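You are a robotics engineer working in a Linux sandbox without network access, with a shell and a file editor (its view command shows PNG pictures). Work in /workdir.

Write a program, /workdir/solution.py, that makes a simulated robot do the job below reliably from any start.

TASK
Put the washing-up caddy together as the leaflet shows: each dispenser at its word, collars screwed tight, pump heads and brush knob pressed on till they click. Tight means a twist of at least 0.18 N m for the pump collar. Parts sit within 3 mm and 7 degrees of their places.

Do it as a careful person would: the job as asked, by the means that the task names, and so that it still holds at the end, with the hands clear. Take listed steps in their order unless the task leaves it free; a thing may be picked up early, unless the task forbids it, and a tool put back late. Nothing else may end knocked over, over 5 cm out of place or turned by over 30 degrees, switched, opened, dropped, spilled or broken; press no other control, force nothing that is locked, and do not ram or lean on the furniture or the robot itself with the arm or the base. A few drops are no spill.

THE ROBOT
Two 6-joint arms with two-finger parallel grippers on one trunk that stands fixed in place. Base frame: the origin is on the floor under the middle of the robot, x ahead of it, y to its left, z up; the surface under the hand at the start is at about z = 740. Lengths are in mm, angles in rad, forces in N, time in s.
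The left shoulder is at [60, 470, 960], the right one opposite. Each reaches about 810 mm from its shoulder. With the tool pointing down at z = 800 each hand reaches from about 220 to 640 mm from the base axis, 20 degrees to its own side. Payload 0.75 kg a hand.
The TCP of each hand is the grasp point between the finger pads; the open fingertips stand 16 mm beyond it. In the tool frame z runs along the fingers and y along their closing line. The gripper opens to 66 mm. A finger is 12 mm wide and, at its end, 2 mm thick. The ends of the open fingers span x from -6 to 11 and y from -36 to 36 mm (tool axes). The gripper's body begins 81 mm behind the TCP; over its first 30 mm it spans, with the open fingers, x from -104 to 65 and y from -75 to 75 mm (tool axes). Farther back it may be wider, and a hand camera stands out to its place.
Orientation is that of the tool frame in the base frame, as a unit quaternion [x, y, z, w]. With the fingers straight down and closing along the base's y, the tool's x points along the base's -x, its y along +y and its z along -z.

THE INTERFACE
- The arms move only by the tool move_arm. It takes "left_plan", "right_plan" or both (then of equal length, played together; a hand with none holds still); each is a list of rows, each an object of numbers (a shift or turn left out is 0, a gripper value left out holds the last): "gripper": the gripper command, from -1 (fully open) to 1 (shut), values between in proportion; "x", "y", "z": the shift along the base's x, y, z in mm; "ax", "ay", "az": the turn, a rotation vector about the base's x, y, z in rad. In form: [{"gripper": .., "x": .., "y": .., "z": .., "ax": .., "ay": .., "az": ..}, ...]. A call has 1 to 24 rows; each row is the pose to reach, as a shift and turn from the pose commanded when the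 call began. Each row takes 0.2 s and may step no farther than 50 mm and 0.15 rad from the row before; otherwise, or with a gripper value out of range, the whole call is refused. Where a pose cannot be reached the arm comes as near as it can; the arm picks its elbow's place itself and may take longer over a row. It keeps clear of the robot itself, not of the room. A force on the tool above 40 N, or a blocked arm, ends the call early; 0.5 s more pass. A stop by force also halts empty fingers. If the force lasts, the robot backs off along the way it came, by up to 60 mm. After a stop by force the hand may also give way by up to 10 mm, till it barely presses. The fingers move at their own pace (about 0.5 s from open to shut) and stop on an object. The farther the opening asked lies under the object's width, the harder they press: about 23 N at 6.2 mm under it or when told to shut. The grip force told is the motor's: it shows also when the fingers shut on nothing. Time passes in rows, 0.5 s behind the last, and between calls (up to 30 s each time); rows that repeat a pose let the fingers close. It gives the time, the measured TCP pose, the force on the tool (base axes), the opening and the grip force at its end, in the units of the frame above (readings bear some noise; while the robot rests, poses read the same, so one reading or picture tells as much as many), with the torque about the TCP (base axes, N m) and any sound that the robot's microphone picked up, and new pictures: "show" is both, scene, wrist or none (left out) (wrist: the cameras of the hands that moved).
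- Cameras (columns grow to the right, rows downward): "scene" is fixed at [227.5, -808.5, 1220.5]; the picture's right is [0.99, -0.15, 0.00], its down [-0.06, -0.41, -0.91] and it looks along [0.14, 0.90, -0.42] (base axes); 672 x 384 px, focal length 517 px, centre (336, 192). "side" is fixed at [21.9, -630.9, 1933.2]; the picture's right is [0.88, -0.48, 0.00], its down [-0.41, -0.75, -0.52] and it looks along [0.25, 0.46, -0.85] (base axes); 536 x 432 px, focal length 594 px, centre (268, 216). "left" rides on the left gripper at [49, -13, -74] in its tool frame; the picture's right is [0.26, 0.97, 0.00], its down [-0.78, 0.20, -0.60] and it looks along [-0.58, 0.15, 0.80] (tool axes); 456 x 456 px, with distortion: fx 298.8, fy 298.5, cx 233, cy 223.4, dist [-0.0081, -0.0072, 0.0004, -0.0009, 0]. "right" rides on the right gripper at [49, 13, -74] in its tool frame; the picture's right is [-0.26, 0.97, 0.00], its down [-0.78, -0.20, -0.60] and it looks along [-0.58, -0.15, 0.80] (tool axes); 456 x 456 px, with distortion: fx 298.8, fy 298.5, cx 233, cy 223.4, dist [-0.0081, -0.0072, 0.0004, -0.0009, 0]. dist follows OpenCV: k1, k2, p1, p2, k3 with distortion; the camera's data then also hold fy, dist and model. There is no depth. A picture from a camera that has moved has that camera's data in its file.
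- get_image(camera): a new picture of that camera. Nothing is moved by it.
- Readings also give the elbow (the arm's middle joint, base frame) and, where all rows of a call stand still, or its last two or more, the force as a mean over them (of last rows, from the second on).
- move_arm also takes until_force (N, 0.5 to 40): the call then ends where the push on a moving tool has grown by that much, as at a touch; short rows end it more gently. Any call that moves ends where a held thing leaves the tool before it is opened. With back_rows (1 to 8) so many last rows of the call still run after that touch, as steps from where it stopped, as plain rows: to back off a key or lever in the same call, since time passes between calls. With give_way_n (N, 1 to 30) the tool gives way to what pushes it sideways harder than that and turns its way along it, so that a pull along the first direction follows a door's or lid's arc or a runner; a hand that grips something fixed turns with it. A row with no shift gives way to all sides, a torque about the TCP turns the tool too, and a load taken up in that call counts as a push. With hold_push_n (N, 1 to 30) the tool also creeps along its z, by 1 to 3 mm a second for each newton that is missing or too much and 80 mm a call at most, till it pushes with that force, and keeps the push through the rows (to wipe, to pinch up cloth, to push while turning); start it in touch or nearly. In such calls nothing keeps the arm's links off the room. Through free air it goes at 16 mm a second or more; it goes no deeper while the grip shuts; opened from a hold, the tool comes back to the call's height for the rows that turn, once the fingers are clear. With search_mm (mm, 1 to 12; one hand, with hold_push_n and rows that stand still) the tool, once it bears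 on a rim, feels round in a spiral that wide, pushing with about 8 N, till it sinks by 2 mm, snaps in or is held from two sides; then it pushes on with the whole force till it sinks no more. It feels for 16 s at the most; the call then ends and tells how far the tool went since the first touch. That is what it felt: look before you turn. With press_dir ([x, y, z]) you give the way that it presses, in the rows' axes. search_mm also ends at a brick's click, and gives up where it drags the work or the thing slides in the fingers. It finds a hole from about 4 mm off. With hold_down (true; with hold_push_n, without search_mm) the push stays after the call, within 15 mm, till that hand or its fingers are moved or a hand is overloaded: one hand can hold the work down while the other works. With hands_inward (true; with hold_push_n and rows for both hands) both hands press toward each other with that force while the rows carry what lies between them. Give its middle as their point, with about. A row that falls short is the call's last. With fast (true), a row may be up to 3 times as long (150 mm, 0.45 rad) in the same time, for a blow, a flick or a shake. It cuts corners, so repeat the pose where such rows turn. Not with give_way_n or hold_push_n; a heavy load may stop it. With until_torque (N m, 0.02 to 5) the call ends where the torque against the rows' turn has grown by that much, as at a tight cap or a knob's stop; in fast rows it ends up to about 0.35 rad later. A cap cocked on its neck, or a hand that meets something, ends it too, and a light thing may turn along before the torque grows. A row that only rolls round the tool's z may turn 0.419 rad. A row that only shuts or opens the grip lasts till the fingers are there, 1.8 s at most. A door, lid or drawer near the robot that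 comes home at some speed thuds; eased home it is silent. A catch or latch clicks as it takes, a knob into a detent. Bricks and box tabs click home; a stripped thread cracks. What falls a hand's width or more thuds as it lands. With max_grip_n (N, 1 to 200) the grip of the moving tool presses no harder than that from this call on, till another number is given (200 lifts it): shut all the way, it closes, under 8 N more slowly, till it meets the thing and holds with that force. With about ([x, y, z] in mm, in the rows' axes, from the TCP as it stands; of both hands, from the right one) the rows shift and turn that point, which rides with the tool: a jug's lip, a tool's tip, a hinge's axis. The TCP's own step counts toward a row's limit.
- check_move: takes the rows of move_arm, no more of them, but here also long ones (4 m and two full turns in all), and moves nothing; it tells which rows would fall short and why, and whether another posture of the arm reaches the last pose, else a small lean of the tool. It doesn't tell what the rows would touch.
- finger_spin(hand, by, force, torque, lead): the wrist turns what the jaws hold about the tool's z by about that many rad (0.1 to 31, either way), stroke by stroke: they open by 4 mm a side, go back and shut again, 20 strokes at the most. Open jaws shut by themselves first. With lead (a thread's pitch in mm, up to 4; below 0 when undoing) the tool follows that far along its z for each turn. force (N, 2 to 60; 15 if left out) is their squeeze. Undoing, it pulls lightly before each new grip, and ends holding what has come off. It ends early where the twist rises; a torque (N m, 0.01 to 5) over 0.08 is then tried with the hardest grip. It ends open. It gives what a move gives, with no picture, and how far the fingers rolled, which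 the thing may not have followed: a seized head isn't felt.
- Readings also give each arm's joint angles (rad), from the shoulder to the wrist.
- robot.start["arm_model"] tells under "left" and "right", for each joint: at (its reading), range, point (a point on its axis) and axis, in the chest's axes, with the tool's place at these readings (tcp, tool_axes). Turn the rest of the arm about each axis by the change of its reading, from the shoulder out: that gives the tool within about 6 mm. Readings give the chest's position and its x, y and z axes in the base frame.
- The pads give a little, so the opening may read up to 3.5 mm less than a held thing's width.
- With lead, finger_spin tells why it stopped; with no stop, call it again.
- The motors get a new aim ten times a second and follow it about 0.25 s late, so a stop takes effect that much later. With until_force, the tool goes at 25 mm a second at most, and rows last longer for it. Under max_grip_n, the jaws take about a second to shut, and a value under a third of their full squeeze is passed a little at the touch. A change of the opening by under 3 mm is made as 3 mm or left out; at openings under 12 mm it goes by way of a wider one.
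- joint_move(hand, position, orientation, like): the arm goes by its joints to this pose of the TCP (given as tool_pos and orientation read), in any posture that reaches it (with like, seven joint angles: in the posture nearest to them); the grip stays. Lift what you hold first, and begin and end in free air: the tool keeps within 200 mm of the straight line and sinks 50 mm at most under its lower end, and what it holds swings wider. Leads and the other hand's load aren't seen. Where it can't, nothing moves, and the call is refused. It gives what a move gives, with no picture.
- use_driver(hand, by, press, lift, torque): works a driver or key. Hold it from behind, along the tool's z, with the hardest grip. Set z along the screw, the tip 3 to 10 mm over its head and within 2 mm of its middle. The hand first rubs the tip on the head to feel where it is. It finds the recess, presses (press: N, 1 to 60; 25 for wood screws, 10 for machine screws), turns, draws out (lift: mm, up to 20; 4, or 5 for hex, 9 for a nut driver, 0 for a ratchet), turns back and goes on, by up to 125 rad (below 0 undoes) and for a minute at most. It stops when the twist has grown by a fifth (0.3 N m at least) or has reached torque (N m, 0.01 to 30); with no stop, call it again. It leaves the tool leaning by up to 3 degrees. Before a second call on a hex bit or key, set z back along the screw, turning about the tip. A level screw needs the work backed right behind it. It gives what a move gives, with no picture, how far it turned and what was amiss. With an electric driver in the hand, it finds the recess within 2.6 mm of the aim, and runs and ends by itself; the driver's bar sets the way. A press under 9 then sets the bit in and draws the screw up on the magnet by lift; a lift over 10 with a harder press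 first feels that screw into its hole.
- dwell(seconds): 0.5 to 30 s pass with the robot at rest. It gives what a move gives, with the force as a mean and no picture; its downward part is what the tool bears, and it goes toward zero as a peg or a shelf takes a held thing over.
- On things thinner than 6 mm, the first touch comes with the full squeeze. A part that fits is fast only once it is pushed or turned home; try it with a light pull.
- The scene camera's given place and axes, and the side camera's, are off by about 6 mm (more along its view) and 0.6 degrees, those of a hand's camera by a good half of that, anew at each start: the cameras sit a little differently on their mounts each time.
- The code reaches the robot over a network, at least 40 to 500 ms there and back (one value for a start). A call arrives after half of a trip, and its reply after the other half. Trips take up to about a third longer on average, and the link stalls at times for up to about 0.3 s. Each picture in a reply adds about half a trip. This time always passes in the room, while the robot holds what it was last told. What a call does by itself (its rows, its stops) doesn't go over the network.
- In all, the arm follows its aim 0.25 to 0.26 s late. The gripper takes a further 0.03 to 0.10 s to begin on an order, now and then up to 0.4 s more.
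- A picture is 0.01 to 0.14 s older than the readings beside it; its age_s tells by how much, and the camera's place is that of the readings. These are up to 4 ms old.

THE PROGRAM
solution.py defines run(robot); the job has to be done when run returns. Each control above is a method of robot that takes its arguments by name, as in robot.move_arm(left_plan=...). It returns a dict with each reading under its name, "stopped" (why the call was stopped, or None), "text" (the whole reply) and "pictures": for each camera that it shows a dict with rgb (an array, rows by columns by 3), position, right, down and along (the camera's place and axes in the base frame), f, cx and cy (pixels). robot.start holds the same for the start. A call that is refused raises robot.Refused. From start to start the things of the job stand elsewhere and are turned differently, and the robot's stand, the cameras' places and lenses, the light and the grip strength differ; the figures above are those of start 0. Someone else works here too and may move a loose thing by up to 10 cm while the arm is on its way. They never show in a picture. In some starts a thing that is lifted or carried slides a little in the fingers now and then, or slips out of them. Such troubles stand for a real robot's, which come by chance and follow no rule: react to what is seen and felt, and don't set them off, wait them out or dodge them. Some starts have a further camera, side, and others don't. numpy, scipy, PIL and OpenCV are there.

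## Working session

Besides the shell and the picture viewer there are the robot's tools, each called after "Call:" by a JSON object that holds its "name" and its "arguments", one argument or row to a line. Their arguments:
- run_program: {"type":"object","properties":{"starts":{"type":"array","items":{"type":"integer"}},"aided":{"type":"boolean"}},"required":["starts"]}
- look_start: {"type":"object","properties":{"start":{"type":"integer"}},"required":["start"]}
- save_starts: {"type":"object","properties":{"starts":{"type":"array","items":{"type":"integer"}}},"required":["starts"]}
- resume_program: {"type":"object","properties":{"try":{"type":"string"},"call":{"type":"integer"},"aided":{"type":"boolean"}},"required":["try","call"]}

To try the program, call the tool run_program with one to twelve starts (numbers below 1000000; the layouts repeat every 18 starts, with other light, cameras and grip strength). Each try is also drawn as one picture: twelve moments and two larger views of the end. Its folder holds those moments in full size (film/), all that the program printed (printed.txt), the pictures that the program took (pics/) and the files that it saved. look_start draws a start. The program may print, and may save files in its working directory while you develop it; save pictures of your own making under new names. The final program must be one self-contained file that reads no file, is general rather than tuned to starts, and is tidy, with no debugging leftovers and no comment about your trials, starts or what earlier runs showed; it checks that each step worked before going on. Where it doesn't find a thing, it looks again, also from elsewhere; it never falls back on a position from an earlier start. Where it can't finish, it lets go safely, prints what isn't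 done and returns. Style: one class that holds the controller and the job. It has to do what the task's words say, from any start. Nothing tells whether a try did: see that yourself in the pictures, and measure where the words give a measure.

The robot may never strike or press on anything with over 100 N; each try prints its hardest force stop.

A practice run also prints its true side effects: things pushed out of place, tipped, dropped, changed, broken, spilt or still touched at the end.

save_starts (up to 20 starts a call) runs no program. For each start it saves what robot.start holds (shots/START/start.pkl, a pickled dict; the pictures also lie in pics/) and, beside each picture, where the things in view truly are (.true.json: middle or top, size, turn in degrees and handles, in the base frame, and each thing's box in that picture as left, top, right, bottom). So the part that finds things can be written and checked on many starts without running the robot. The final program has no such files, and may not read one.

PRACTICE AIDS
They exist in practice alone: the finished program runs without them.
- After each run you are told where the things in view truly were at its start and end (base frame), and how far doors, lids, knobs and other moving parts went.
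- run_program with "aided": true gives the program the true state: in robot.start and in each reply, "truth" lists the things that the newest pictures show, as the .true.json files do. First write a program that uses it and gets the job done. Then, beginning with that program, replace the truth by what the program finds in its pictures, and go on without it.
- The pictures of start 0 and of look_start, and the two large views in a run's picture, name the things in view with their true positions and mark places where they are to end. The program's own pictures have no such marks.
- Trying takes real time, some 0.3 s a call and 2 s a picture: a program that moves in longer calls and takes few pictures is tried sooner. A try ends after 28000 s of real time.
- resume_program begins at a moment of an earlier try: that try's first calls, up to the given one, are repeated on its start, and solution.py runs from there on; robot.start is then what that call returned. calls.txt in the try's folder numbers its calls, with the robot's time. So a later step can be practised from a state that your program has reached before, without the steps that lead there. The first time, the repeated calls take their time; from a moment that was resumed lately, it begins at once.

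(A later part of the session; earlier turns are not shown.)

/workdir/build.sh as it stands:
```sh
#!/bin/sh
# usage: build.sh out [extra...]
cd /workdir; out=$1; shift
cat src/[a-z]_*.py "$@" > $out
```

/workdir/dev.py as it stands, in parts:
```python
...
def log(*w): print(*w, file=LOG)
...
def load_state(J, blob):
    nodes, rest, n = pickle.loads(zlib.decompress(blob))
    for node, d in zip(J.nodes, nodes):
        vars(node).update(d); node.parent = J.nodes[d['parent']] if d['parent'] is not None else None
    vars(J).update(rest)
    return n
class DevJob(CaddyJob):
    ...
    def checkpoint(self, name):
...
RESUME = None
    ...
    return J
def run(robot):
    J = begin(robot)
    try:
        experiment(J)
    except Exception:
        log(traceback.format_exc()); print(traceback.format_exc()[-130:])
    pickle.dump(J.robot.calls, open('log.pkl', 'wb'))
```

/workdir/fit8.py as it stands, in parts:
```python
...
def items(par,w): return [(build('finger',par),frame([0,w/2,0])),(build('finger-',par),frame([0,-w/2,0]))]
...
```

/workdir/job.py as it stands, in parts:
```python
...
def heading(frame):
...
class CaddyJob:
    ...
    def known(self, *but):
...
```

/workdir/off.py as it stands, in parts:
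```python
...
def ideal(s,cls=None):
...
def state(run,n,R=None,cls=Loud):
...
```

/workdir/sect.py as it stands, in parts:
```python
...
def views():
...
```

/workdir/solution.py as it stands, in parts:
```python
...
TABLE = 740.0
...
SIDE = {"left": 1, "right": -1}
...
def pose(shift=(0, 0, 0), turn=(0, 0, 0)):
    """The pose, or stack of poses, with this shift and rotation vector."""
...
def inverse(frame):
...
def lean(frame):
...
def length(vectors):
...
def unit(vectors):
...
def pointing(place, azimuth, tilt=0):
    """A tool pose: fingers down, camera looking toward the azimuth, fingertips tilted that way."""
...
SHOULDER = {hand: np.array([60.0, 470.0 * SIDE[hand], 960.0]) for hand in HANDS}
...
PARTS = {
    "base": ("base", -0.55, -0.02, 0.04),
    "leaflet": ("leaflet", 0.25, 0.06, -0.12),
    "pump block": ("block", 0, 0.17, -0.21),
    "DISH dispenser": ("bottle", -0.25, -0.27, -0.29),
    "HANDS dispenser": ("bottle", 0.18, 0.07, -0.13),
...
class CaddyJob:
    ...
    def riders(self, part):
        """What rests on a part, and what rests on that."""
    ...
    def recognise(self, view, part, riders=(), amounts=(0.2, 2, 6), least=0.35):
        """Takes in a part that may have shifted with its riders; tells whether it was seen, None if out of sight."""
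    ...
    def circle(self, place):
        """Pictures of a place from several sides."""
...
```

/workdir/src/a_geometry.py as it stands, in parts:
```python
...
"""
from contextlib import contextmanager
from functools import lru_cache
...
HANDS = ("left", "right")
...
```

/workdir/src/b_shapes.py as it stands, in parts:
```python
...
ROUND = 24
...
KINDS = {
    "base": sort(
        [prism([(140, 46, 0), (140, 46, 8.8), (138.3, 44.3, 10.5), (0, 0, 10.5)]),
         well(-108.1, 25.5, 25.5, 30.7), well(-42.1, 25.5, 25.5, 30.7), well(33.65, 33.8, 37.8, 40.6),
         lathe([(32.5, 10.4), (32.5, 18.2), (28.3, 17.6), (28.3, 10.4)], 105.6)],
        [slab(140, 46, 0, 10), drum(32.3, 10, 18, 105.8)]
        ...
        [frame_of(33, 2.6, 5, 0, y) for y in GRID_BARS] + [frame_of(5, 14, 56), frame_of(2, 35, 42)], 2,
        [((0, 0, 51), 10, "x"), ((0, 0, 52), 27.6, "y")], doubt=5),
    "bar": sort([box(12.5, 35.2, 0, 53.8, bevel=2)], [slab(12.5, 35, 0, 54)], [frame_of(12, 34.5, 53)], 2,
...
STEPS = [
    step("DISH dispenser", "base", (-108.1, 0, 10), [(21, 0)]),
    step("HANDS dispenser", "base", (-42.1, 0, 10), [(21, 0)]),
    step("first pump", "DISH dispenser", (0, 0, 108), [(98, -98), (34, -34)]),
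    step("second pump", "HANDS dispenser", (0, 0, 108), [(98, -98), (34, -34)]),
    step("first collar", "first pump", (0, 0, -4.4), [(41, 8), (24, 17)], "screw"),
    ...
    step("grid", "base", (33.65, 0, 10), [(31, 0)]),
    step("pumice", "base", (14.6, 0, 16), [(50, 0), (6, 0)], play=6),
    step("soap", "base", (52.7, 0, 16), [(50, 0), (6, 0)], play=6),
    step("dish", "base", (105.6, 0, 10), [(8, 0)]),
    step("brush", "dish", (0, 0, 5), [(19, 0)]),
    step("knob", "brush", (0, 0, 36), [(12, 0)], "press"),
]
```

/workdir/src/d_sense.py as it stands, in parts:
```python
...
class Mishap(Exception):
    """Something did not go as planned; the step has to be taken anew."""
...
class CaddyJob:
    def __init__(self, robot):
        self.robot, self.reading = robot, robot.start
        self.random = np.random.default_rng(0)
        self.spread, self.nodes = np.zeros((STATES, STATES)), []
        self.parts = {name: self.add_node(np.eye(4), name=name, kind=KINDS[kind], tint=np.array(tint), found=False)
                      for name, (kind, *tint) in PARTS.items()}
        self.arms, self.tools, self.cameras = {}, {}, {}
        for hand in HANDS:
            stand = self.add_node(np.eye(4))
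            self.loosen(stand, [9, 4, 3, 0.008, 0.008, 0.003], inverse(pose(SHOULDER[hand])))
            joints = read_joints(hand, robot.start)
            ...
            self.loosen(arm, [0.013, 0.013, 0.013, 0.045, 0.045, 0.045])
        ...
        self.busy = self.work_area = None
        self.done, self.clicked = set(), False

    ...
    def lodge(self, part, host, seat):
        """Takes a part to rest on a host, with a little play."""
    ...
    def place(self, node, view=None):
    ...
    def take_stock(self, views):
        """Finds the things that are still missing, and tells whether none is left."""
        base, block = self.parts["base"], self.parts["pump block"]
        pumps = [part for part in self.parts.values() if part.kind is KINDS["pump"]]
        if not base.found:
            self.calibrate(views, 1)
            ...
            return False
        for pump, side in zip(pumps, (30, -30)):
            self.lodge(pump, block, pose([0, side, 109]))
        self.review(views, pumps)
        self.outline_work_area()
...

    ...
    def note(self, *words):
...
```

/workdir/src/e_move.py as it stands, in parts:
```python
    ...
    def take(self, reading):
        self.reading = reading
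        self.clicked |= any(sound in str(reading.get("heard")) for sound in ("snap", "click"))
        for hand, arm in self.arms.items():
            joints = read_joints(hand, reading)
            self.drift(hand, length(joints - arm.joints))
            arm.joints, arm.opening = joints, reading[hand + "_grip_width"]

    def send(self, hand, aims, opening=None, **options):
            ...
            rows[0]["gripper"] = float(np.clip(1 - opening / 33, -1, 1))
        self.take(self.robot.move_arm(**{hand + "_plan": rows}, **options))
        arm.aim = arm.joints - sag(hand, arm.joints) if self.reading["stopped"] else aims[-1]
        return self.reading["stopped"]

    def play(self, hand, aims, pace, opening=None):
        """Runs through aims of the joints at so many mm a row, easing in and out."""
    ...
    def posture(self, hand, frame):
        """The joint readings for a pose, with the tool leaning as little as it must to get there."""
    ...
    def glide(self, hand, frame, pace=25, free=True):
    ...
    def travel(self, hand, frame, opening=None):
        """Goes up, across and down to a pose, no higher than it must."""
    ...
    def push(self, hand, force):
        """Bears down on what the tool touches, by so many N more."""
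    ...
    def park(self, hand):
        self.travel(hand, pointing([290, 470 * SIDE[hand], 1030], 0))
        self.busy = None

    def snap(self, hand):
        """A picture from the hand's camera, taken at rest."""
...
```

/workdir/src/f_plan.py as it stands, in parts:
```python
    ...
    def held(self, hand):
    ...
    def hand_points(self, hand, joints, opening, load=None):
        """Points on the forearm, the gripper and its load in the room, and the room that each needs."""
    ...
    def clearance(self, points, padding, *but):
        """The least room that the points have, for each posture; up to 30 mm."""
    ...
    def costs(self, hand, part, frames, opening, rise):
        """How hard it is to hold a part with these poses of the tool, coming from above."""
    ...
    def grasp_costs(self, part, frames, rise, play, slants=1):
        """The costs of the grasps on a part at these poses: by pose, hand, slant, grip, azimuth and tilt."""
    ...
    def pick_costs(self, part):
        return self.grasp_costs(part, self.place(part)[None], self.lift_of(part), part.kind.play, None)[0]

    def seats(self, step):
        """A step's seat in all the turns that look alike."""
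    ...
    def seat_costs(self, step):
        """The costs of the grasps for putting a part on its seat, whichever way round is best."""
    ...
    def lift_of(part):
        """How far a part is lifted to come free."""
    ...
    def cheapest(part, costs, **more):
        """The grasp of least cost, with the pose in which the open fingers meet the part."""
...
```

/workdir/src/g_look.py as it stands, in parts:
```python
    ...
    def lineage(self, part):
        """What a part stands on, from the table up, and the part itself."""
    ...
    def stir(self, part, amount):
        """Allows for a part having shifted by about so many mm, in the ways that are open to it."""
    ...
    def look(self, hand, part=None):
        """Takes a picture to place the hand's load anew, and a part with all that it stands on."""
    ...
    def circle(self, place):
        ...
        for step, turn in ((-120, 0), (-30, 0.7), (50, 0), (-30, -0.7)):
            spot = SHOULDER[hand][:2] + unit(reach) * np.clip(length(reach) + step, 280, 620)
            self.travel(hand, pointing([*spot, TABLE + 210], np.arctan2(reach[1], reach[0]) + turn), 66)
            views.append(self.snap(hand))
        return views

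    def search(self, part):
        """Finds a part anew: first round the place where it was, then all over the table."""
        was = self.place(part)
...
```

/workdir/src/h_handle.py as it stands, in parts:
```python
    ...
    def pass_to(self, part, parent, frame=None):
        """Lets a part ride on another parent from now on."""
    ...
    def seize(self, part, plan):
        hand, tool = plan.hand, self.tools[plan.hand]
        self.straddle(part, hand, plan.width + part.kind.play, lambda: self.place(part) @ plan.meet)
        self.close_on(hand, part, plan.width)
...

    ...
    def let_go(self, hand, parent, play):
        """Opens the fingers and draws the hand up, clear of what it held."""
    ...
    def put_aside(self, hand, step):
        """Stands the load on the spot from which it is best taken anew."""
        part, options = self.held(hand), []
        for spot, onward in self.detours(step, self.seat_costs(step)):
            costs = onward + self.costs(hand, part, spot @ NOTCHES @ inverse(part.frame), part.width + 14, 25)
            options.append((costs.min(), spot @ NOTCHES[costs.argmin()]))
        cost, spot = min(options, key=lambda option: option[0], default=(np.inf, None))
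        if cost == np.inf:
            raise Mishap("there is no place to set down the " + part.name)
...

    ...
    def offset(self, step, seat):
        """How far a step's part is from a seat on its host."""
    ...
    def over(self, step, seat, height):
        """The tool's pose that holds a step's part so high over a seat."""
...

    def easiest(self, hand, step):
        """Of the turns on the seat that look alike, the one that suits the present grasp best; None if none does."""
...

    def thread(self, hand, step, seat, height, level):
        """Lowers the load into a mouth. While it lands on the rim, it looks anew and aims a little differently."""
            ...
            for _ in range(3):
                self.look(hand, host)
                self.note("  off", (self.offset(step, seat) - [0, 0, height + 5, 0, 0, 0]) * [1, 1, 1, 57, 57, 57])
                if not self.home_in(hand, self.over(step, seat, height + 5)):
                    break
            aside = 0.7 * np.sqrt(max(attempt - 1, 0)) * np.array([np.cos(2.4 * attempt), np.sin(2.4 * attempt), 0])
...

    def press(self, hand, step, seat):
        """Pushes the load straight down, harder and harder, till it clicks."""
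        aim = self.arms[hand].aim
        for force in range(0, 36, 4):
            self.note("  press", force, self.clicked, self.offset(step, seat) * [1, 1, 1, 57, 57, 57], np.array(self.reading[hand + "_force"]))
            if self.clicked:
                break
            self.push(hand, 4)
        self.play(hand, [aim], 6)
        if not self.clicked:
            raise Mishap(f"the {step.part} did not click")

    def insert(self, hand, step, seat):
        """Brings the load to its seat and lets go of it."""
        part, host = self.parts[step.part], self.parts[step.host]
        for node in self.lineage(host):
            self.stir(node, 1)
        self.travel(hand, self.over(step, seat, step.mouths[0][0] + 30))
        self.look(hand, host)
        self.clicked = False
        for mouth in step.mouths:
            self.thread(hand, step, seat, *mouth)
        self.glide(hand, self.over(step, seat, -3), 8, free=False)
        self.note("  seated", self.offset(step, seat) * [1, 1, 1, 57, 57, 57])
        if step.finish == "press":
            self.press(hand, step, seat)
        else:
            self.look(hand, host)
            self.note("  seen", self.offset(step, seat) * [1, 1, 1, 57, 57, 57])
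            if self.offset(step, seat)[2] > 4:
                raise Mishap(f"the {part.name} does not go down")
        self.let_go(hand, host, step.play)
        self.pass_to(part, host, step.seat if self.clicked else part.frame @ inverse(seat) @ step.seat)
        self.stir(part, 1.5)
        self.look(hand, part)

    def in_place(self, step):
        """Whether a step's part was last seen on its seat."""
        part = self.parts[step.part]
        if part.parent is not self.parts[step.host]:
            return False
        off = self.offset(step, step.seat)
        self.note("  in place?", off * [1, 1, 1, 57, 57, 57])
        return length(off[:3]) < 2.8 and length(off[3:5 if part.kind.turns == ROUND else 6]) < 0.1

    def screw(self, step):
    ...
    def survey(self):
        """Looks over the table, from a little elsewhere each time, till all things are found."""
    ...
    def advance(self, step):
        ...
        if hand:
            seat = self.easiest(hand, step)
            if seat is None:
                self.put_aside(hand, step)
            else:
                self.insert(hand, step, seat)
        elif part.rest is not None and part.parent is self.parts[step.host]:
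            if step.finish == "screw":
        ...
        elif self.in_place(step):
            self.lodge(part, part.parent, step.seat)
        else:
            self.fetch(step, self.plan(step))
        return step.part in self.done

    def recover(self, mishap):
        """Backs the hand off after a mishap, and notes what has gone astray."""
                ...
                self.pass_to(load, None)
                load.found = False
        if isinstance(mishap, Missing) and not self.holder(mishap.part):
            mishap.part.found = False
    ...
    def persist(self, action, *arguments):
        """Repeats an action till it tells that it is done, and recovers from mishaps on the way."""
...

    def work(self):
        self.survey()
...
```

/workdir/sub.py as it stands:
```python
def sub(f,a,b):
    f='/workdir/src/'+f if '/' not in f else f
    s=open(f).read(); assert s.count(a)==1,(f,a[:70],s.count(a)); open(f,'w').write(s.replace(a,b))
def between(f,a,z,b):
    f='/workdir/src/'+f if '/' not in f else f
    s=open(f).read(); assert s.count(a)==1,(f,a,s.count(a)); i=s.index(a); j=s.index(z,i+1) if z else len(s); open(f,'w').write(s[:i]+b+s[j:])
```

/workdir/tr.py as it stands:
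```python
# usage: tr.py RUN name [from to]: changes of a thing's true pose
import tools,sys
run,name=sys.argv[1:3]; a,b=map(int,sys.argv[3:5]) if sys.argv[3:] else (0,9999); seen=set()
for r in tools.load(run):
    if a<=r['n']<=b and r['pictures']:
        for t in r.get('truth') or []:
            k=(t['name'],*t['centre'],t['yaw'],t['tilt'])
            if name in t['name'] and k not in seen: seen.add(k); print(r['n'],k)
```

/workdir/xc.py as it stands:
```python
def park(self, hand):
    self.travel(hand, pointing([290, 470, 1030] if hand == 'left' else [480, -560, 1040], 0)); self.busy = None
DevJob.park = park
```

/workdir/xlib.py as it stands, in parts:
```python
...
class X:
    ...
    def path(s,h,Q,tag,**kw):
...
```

```bash
cd /workdir && export OMP_NUM_THREADS=1 OPENBLAS_NUM_THREADS=1 && cat > e1.py <<'EOF'
from sub import *
sub('b_shapes.py','((0, 0, 52), 27.6, "y")','((0, 0, 52.5), 27.6, "y")')
sub('b_shapes.py','''    step("pumice", "base", (14.6, 0, 16), [(50, 0), (6, 0)], play=6),
    step("soap", "base", (52.7, 0, 16), [(50, 0), (6, 0)], play=6),''','''    step("pumice", "base", (14.6, 0, 16), [(50, 0), (25, 0), (6, 0)], play=6),
    step("soap", "base", (52.7, 0, 16), [(50, 0), (25, 0), (6, 0)], play=6),''')
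sub('b_shapes.py','''    step("knob", "brush", (0, 0, 36), [(12, 0)], "press"),
]''','''    step("knob", "brush", (0, 0, 36), [(12, 0)], "press"),
]
STEP_OF = {step.part: step for step in STEPS}
# The pumps cannot stand on the table; they wait in their block.
HOLES = {name: step(name, "pump block", (0, y, 109), [(61, -98)]) for name, y in (("first pump", 30), ("second pump", -30))}
''')
f='d_sense.py'
sub(f,'''tint=np.array(tint), found=False)
                      for name''','''tint=np.array(tint),
                                          found=False, clicked=False)
                      for name''')
sub(f,'self.done, self.clicked = set(), False','self.done = set()')
sub(f,'''        base, block = self.parts["base"], self.parts["pump block"]
        pumps = [part for part in self.parts.values() if part.kind is KINDS["pump"]]
''','''        base, pumps = self.parts["base"], [self.parts[name] for name in HOLES]
''')
sub(f,'''        for pump, side in zip(pumps, (30, -30)):
            self.lodge(pump, block, pose([0, side, 109]))
''','''        for hole in HOLES.values():
            self.lodge(self.parts[hole.part], self.parts[hole.host], hole.seat)
''')
f='e_move.py'
sub(f,'''        self.clicked |= any(sound in str(reading.get("heard")) for sound in ("snap", "click"))
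        for hand, arm in self.arms.items():
''','''        for hand, arm in self.arms.items():
            load = self.held(hand)
            if load and STEP_OF[load.name].finish == "press":
                load.clicked |= any(sound in str(reading.get("heard")) for sound in ("snap", "click"))
''')
sub(f,'''        self.take(self.robot.move_arm(**{hand + "_plan": rows}, **options))
''','''        try:
            self.take(self.robot.move_arm(**{hand + "_plan": rows}, **options))
        except self.robot.Refused as refusal:
            raise Mishap(f"a move was refused: {refusal}") from refusal
''')
sub(f,'pointing([290, 470 * SIDE[hand], 1030], 0)','pointing([480, 560 * SIDE[hand], 1040], 0)')
f='f_plan.py'
sub(f,'''        return self.grasp_costs(part, self.place(part)[None], self.lift_of(part), part.kind.play, None)[0]
''','''        play = self.finger_play(part)
        slants = None if play == part.kind.play else 1
        return self.grasp_costs(part, self.place(part)[None], self.lift_of(part), play, slants)[0]

    def finger_play(self, part):
        """How much wider than a part the fingers open to take it; less if it is in the caddy already."""
        return 8 if self.lineage(part)[0].name == "base" else part.kind.play
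''')
f='g_look.py'
between(f,'''            spot = SHOULDER[hand][:2] + unit(reach)''','''            views.append(''','''            spot = SHOULDER[hand][:2] + unit(reach) * np.clip(length(reach) + step, 280, 620)
            for height in range(210, 400, 30):
                frame = pointing([*spot, TABLE + height], np.arctan2(reach[1], reach[0]) + turn)
                if self.clearance(*self.hand_points(hand, self.posture(hand, frame), 66)) > 20:
                    break
            self.travel(hand, frame, 66)
''')
f='h_handle.py'
sub(f,'plan.width + part.kind.play, lambda','plan.width + self.finger_play(part), lambda')
sub(f,'''        part, options = self.held(hand), []
        for spot, onward in self.detours''','''        part, options = self.held(hand), []
        if part.name in HOLES:
            hole = HOLES[part.name]
            self.insert(hand, hole, self.easiest(hand, hole))
            return self.lodge(part, part.parent, hole.seat)
        for spot, onward in self.detours''')
between(f,'    def easiest(self','    def thread(','''    def burden(self, hand, step, seats):
        """The costs of taking the load, as it is held, to these turns of its seat."""
        opening = self.held(hand).width + step.play
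        return self.costs(hand, self.held(hand), self.over(step, seats, 0), opening, step.mouths[0][0] + 20)

    def easiest(self, hand, step):
        """Of the turns on the seat that look alike, the one that suits the present grasp best."""
        self.note("  easiest", self.burden(hand, step, self.seats(step)).min())
        return self.seats(step)[self.burden(hand, step, self.seats(step)).argmin()]

''')
sub(f,'''                self.look(hand, host)
                self.note("  off",''','''                self.look(hand, host)
                if lean(inverse(grasp) @ part.frame) > 0.12:
                    raise Mishap(f"the {part.name} has slid in the fingers")
                self.note("  off",''') if 0 else None
between(f,'    def press(self','    def in_place(','''    def press(self, hand, step, seat):
        """Pushes the load straight down, harder and harder, till it clicks."""
        part, aim = self.held(hand), self.arms[hand].aim
        for force in range(0, 36, 4):
            self.note("  press", force, part.clicked, self.offset(step, seat) * [1, 1, 1, 57, 57, 57], np.array(self.reading[hand + "_force"]))
            if part.clicked:
                break
            self.push(hand, 4)
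        self.play(hand, [aim], 6)
        if not part.clicked:
            raise Mishap(f"the {part.name} did not click")

    def leave(self, hand, step, seat):
        """Lets go of the load on its seat, and looks how it sits."""
        part, host = self.parts[step.part], self.parts[step.host]
        self.let_go(hand, host, step.play)
        self.pass_to(part, host, step.seat if part.clicked else part.frame @ inverse(seat) @ step.seat)
        self.stir(part, 1.5)
        self.look(hand, part)

    def insert(self, hand, step, seat):
        """Brings the load to its seat and leaves it there."""
        part, host = self.parts[step.part], self.parts[step.host]
        for node in self.lineage(host):
            self.stir(node, 1)
        self.travel(hand, self.over(step, seat, step.mouths[0][0] + 30))
        self.look(hand, host)
        for mouth in step.mouths:
            self.thread(hand, step, seat, *mouth)
        self.glide(hand, self.over(step, seat, -3), 8, free=False)
        self.note("  seated", self.offset(step, seat) * [1, 1, 1, 57, 57, 57])
        if step.finish == "press":
            self.press(hand, step, seat)
        else:
            self.look(hand, host)
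            self.note("  seen", self.offset(step, seat) * [1, 1, 1, 57, 57, 57])
            if self.offset(step, seat)[2] > 4:
                raise Mishap(f"the {part.name} does not go down")
        self.leave(hand, step, seat)

    def straighten(self, step):
        """Turns a head that has clicked on askew, without lifting it."""
        part = self.parts[step.part]
        plan = self.cheapest(part, self.pick_costs(part) + self.seat_costs(step))
        self.seize(part, plan)
        self.look(plan.hand, self.parts[step.host])
        self.glide(plan.hand, self.over(step, step.seat, 0), 6, free=False)
        self.leave(plan.hand, step, step.seat)

''')
sub(f,'''        return length(off[:3]) < 2.8 and length(off[3:5 if part.kind.turns == ROUND else 6]) < 0.1
''','''        seated = part.clicked or length(off[:3]) < 2.8 and length(off[3:5]) < 0.1
        return seated and (part.kind.turns == ROUND or abs(off[5]) < 0.1)
''')
sub(f,'''            seat = self.easiest(hand, step)
            if seat is None:
                self.put_aside(hand, step)
            else:
                self.insert(hand, step, seat)
''','''            if self.burden(hand, step, self.seats(step)).min() == np.inf:
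                self.put_aside(hand, step)
            else:
                self.insert(hand, step, self.easiest(hand, step))
''')
sub(f,'''            self.lodge(part, part.parent, step.seat)
        else:
''','''            self.lodge(part, part.parent, step.seat)
        elif part.clicked:
            self.straighten(step)
        else:
''')
sub(f,'''                load.found = False
        if isinstance''','''                load.found = load.clicked = False
            elif load and load.clicked:
                self.leave(hand, STEP_OF[load.name], STEP_OF[load.name].seat)
        if isinstance''')
sub(f,'''                self.look(hand, host)
                self.note("  off",''','''                self.look(hand, host)
                if self.burden(hand, step, seat[None]) == np.inf:
                    raise Mishap(f"the {part.name} has slid too far in the fingers")
                self.note("  off",''')
EOF
python e1.py && cat > x5.py <<'EOF'
def experiment(J):
    step=STEP_OF['first head']; part=J.parts['first head']
    part.clicked=True; part.rest=None
    J.look('right',part); J.in_place(step)
    J.straighten(step); J.in_place(step)
    J.park(J.busy); J.snap('right')
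EOF
python res.py x5.py 028_start12:427 && python -c "import ast;ast.parse(open('solution.py').read())"
```

```text
(no output)
```

Call:
{"name": "resume_program", "arguments": {
  "try": "028_start12",
  "call": 427,
  "aided": true
}}

```text
start 12: the program ran to its end; ended at 832 s after 16 calls; force stops 0; side effects: none; picture: runs/029_start12/film.png
truly, at the start (base frame, mm): caddy base middle [489.0, -7.0, 760.0], turned 90.0 degrees; dish soap dispenser middle [489.0, 304.0, 794.0], turned -121.0 degrees; soap pump middle [557.0, -217.0, 819.0], turned -75.0 degrees; hand soap dispenser middle [613.0, 159.0, 794.0], turned -90.0 degrees; soap pump middle [615.0, -202.0, 819.0], turned -75.0 degrees; drain grid middle [604.0, 258.0, 768.0], turned -132.0 degrees; pumice block middle [431.0, 183.0, 767.0], turned 129.0 degrees; laundry soap bar middle [430.0, -226.0, 767.0], turned -65.0 degrees; brush dish middle [369.0, -297.0, 752.0], turned -179.0 degrees; brush head middle [327.0, -164.0, 764.0], turned -177.0 degrees; pump collar middle [336.0, 109.0, 748.0], turned -57.0 degrees; pump head middle [304.0, -20.0, 750.0], turned 112.0 degrees; pump collar middle [385.0, 45.0, 748.0], turned 20.0 degrees; pump head middle [310.0, -103.0, 750.0], turned 99.0 degrees; brush knob middle [619.0, -3.0, 756.0], turned 73.0 degrees; pump block middle [586.0, -210.0, 776.0], turned -75.0 degrees
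truly, at the end (base frame, mm): caddy base middle [489.0, -7.0, 760.0], turned 90.0 degrees; dish soap dispenser middle [489.0, -115.0, 804.0], turned 179.0 degrees; soap pump middle [489.0, -49.0, 827.0], turned -55.0 degrees; hand soap dispenser middle [489.0, -49.0, 804.0], turned -91.0 degrees; soap pump middle [489.0, -115.0, 827.0], turned -81.0 degrees; drain grid middle [604.0, 258.0, 768.0], turned -132.0 degrees; pumice block middle [431.0, 183.0, 767.0], turned 129.0 degrees; laundry soap bar middle [430.0, -226.0, 767.0], turned -65.0 degrees; brush dish middle [369.0, -297.0, 752.0], turned -179.0 degrees; brush head middle [327.0, -164.0, 764.0], turned -177.0 degrees; pump collar middle [489.0, -115.0, 855.0], turned 91.0 degrees; pump head middle [500.0, -115.0, 895.0], turned 90.0 degrees; pump collar middle [489.0, -49.0, 855.0], turned 169.0 degrees; pump head middle [310.0, -103.0, 750.0], turned 99.0 degrees; brush knob middle [309.0, 41.0, 756.0], turned 28.0 degrees; plate hoop middle [480.0, -645.0, 793.0], turned -90.0 degrees
```

```bash
cd /workdir && cat runs/029_start12/log.txt; python tr.py 029_start12 "pump"; python tr.py 028_start12 "pump" 400 430
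```

```text
 snap 428 right
  see base [0.74] [242, 85, 31, 30] [ 0.01  0.08  0.07 -0.03  0.    0.01]
  see DISH dispenser [0.86] [52] [ 0.07  0.   -0.05 -0.06  0.02  0.11]
  see first head [0.81] [76] [ 0.14  0.03 -0.11 -0.24  0.25 10.19]
  in place? [ 0.05 -0.    0.42 -0.16  0.12 24.21]
 snap 431 right
  see base [0.74] [195, 70, 53, 27] [ 0.52 -0.34  0.12 -0.09 -0.03 -0.07]
  see DISH dispenser [0.87] [36] [-0.01 -0.08 -0.09 -0.   -0.07 -0.07]
  see first head [0.85] [64] [ 0.01 -0.13 -0.26 -0.11  0.08  0.22]
 snap 433 right
  see base [0.76] [200, 87, 23, 15] [ 0.39  0.14  0.   -0.06 -0.02 -0.04]
  see DISH dispenser [0.86] [41] [-0.03 -0.1  -0.    0.01  0.09 -0.19]
  see first head [0.87] [79] [-0.22 -0.08 -0.01 -0.16 -0.1   0.34]
  grasp miss [ 0.64  0.8  -2.36 -0.05 -0.18 -0.09]
  width 19.8 21 33.1
 snap 436 right
  see first head [0.85] [77] [-0.2   0.15  0.16 -0.26 -0.    0.12]
  see base [0.79] [219, 103, 18] [ 0.07 -0.1  -0.11 -0.07  0.02  0.02]
  see DISH dispenser [0.9] [44] [ 0.14  0.12 -0.07 -0.07  0.08 -0.07]
 snap 440 right
  see base [0.77] [182, 85, 71, 39, 20] [-0.01 -0.2   0.15 -0.03  0.05  0.15]
  see DISH dispenser [0.8] [55] [ 0.    0.23  0.06 -0.02 -0.07 -0.48]
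  see first head [0.86] [76] [ 0.25 -0.28  0.51  0.08  0.21  1.04]
  in place? [ 0.19 -0.24  0.5   0.05  0.16  1.02]
 snap 443 right
0 ('soap pump', 489.0, -49.0, 827.0, -55.0, 0)
0 ('soap pump', 488.0, -115.0, 827.0, -80.0, 0)
0 ('pump collar', 489.0, -115.0, 855.0, 92.0, 0)
0 ('pump head', 499.0, -110.0, 895.0, 115.0, 0)
0 ('pump collar', 489.0, -49.0, 855.0, 169.0, 0)
0 ('pump head', 310.0, -103.0, 750.0, 99.0, 0)
0 ('pump block', 586.0, -210.0, 776.0, -75.0, 0)
436 ('pump collar', 488.0, -115.0, 855.0, 92.0, 0)
436 ('pump head', 499.0, -110.0, 895.0, 115.0, 1)
440 ('soap pump', 489.0, -115.0, 827.0, -81.0, 0)
440 ('pump collar', 489.0, -115.0, 855.0, 91.0, 0)
440 ('pump head', 500.0, -115.0, 895.0, 90.0, 0)
401 ('soap pump', 489.0, -49.0, 827.0, -55.0, 0)
401 ('soap pump', 489.0, -115.0, 827.0, -80.0, 0)
401 ('pump collar', 489.0, -115.0, 855.0, 92.0, 0)
401 ('pump head', 304.0, -20.0, 750.0, 112.0, 0)
401 ('pump collar', 489.0, -49.0, 855.0, 169.0, 0)
401 ('pump head', 310.0, -103.0, 750.0, 99.0, 0)
408 ('pump head', 303.0, -12.0, 774.0, 137.0, 2)
411 ('pump head', 500.0, -113.0, 939.0, 116.0, 2)
411 ('pump block', 586.0, -210.0, 776.0, -75.0, 0)
413 ('pump head', 498.0, -111.0, 911.0, 115.0, 1)
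427 ('soap pump', 488.0, -115.0, 827.0, -80.0, 0)
427 ('pump head', 499.0, -110.0, 895.0, 115.0, 0)
```

```bash
cd /workdir && export OMP_NUM_THREADS=1 OPENBLAS_NUM_THREADS=1 && cat > e1.py <<'EOF'
from sub import *
f='h_handle.py'
sub('a_geometry.py','from contextlib import contextmanager','from contextlib import contextmanager, suppress')
sub(f,'''        off = self.offset(step, step.seat)
''','''        off = self.offset(step, step.seat if part.rest is None else part.rest)
''')
sub(f,'self.note("  in place?", off','self.note("  in place?", part.name, off')
between(f,'    def work(self',None,'''    def inspect(self):
        """Looks over the caddy from several sides and mends what has shifted; tells whether there was no need."""
        base, seen = self.parts["base"], {step.part: [] for step in STEPS}
        for view in self.circle(self.place(base)[:3, 3]):
            self.recognise(view, base, self.riders(base))
            for name in seen:
                seen[name].append(self.recognise(view, self.parts[name]))
        self.note("inspect", seen)
        shifted = [step for step in STEPS if not self.in_place(step) or seen[step.part].count(False) > 2]
        self.done -= {step.part for step in shifted}
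        uncovered = [step for step in shifted if PARTS[step.part][0] in ("head", "bar")]
        for step in uncovered:
            self.parts[step.part].rest = None
            self.persist(self.advance, step)
        return not uncovered

    def work(self):
        self.survey()
        self.persist(self.make_room)
        for step in STEPS:
            self.persist(self.advance, step)
        self.persist(self.inspect)

    def withdraw(self):
        """Sets down what is still held, and takes the hands away."""
        with suppress(Mishap):
            self.recover(None)
        for hand in sorted(HANDS, key=lambda hand: hand != self.busy):
            load = self.held(hand)
            for _ in range(3):
                with suppress(Mishap):
                    if self.held(hand):
                        self.put_aside(hand, STEP_OF[load.name])
            with suppress(Mishap):
                self.park(hand)

    def report(self):
        left = [step.part for step in STEPS if step.part not in self.done]
        print("Not in place: " + ", ".join(left) if left else "The caddy is put together.")
''')
open('src/z_run.py','w').write('''

def run(robot):
    job = CaddyJob(robot)
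    try:
        job.work()
    except Mishap as mishap:
        print("Gave up:", mishap)
    job.withdraw()
    job.report()
''')
EOF
python e1.py && cat > x4.py <<'EOF'
def experiment(J):
    try:
        if not RESUME:
            J.survey(); J.checkpoint('survey')
        if not J.done:
            J.persist(J.make_room); J.checkpoint('room')
        for step in STEPS:
            if step.part not in J.done:
                J.persist(J.advance, step); J.checkpoint(step.part)
        J.persist(J.inspect); J.checkpoint('inspect')
    except Mishap as m:
        print('Gave up:', m); log('GAVE UP', m)
    J.withdraw()
    J.report()
EOF
echo "" > xc.py; sed -i 's/^    for node, d in zip(J.nodes, nodes):$/    for node, d in zip(J.nodes, nodes):/' dev.py
./build.sh solution.py dev.py xc.py x4.py && python -c "import ast;ast.parse(open('solution.py').read())" && cat > t27.py <<'EOF'
from off import *
import time
# offline check of the inspection logic on the last state of a finished run
J,v=state('028_start0',max(int(os.path.basename(p)[:-4]) for p in glob.glob('runs/028_start0/st/*.pkl')))
for p in J.parts.values(): p.clicked=False
for s in STEPS: print(s.part, J.recognise(v,J.parts[s.part]), J.in_place(s))
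print(J.finger_play(J.parts['soap']), J.pick_costs(J.parts['soap']).min(), J.pick_costs(J.parts['pumice']).min(), J.pick_costs(J.parts['first head']).min())
EOF
python t27.py; (python t6.py "[3,11,8,13]" 2>&1 | tail -70)
```

```text
  in place? DISH dispenser [-0.    0.    0.   -0.    0.   -0.01]
DISH dispenser None True
  in place? HANDS dispenser [-0.01 -0.   -0.    0.03 -0.01 -0.09]
HANDS dispenser None True
  in place? first pump [ 0.  0.  0.  0. -0.  0.]
first pump None True
  in place? second pump [ 0.    0.01 -0.01  0.    0.01  0.  ]
second pump None True
  in place? first collar [ 0.  0.  0.  0.  0. -0.]
first collar None True
  in place? second collar [ 0.    0.01 -0.01  0.    0.01  0.  ]
second collar None True
  in place? first head [-0.  0. -0.  0. -0.  0.]
first head None True
  in place? second head [-0. -0. -0. -0. -0.  0.]
second head None True
  see grid [0.94] [22] [0.   0.09 0.08 0.02 0.01 0.1 ]
  in place? grid [-0.31  0.41  0.27 -0.16 -0.42  0.39]
grid True True
  in place? pumice [-0.65  0.2   0.43  0.07 -0.38  0.25]
pumice None True
  see soap [0.79] [37] [-0.21  0.14 -0.06 -0.18  0.02  0.22]
  in place? soap [-0.61  0.33  0.28 -0.21 -0.39  0.01]
soap True True
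  see dish [0.65] [57] [-0.06  0.4  -0.02  0.15  0.19  0.03]
  in place? dish [ 0.36 -0.5  -0.41  0.48  0.12  0.  ]
dish True True
  see brush [0.7] [131] [ 0.15  0.43 -0.19 -0.14  0.18  0.01]
  in place? brush [-0.1   0.15 -0.44 -0.36  0.13 -0.  ]
brush True True
  see knob [0.85] [124] [-0.05  0.56  0.35 -0.45 -0.23 -0.03]
  in place? knob [-0.04  0.54 -0.95 -0.37 -0.19 -0.02]
knob True True
8 2.4013765860669234 2.826972757599239 0.3711185230789734
 3 tidy: 1s
    dis:l20(0.5) dis:l30(1.1) pum:r35(1.4) pum:r20(0.8) col:l20(1.4)[l25/90] col:r15(1.2)[r25/120] hea:r0>l20(3.0) hea:r15(1.1) gri:l0>r10(2.2) pum:r-30s-30R(6.9) soa:r5(1.7) dis:r0(1.4) bru:r0(1.1) kno:r10(0.3) 5s
11 tidy: HANDS dispenser:l40(3.4) grid:l35(26.6) 4s
    dis:l20(0.5) dis:r15(0.4) pum:r35(1.4) pum:r25(0.7) col:l20(1.4)[l25/90] col:r15(1.3)[r25/120] hea:r-30(2.0) hea:r15(1.2) gri:l20>r10(2.9) pum:l5>r-30(4.5) soa:r30s-30R(7.2) dis:r0(1.4) bru:r0(1.0) kno:r20(0.8) 19s
 8 tidy: soap:l30s-30(6.4) 7s
    dis:l5(0.1) dis:l15(0.3) pum:r55=l30(3.5) pum:r40(1.9) col:l5(0.8)[l0/150] col:l15(1.1)[l20/120] hea:r0>l5(2.6) hea:r15>l15(3.6) gri:l50(4.0) pum:l0>l-30(4.2) soa:r-15(2.1) dis:r0(1.7) bru:r5(1.3) kno:r30(1.2) 17s
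13 tidy: knob:l40(4.3) 3s
    dis:l5(0.2) dis:l20(0.5) pum:r50(3.0) pum:r40(1.8) col:l5(0.9)[l0/150] col:l20(1.4)[l20/90] hea:l5(1.9) hea:r0>l20(3.0) gri:l-5>r50(4.6) pum:l35(3.9) soa:r-15(2.2) dis:r5(1.7) bru:r5(1.4) kno:r10(0.2) 8s
```

```bash
cd /workdir && export OMP_NUM_THREADS=1 OPENBLAS_NUM_THREADS=1 && cat t6.py && cat > t28.py <<'EOF'
from off import *
J=ideal(11)
for p in J.known(): print(p.name, J.place(p)[:3,3], np.degrees(heading(J.place(p))))
EOF
python t28.py; ls shots/11/pics
```

```text
from off import *
from multiprocessing import Pool
def d(P):
    t=np.degrees(np.arctan2(-P.grasp[2,0],-P.grasp[2,2])); sk=np.degrees(wrap(azimuth_of(P.meet)-azimuth_of(P.grasp)))
    return f'{P.hand[0]}{t:.0f}'+(f's{sk:.0f}' if abs(sk)>1 else '')+('R' if abs(P.meet[2,1])>.1 else '')
def one(s):
    J=ideal(s); t0=time.time(); out=f'{s:2d} tidy:'
    for n in J.parts:
        if not J.parts[n].found: J.stand_at(J.parts[n],pose([700,-600,740]),1); out+=' ('+n+'?)'
    for n in ('first pump','second pump'): J.parts[n].parent=J.add_node(np.eye(4)) if n=='first pump' else J.parts['first pump'].parent
    for _ in range(5):
        st,sh=J.in_the_way()
        if not st: break
        p=J.parts[st.part]
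        try:
            P=J.plan(st,True,sh); p.frame=P.spot; out+=f' {p.name}:{d(P)}({P.cost:.1f})'
        except Mishap: out+=' '+p.name+' FAIL'; break
    out+=f' {time.time()-t0:.0f}s\n   '
    for st in STEPS:
        p=J.parts[st.part]; n=p.name
        try:
            P=J.plan(st); out+=f' {n.split()[-1][:3]}:{d(P)}'
            if P.taker: out+='='+d(P.taker)
            if P.spot is not None:
                p.frame=P.spot; Q=J.plan(st); out+=f'>{d(Q)}'+('!' if Q.spot is not None else '')
            out+=f'({P.cost:.1f})'
        except Mishap: out+=' '+n+' FAIL'
        J.lodge(p,J.parts[st.host],st.seat); J.done.add(n)
        if st.finish=='screw':
            try: P=J.plan_strokes(p); out+=f'[{d(P)}/{np.degrees(P.sweep):.0f}]'
            except Mishap: out+='[FAIL]'
    return out+f' {time.time()-t0:.0f}s'
for o in Pool(2).imap(one,eval(sys.argv[1]) if sys.argv[1:] else range(18)): print(o,flush=True)
base [483. -90. 740.] -89.99999999999999
leaflet [ 667. -112.  740.] 0.0
pump block [ 518. -350.  740.] -71.00000000000001
DISH dispenser [407. 152. 740.] 13.999999999999998
HANDS dispenser [503. 104. 740.] -89.00000000000001
soap [632. -64. 740.] -169.0
brush [ 405. -304.  740.] -31.999999999999993
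knob [ 625. -172.  740.] 10.999999999999998
grid [598.  51. 740.] -117.0
dish [ 319. -281.  740.] 175.0
pumice [538. 235. 740.] -21.0
first head [ 311.29 -203.78  740.  ] -169.0
second head [347.49 -95.51 740.  ] -45.00000000000001
first collar [368. -38. 740.] -131.0
second collar [390.  36. 740.] -7.0
first pump [ 490. -360.  849.] -71.00000000000001
second pump [ 547. -341.  849.] -71.00000000000001
000_left.json
000_left.png
000_left.true.json
000_right.json
000_right.png
000_right.true.json
000_scene.json
000_scene.png
000_scene.true.json
000_side.json
000_side.png
000_side.true.json
```

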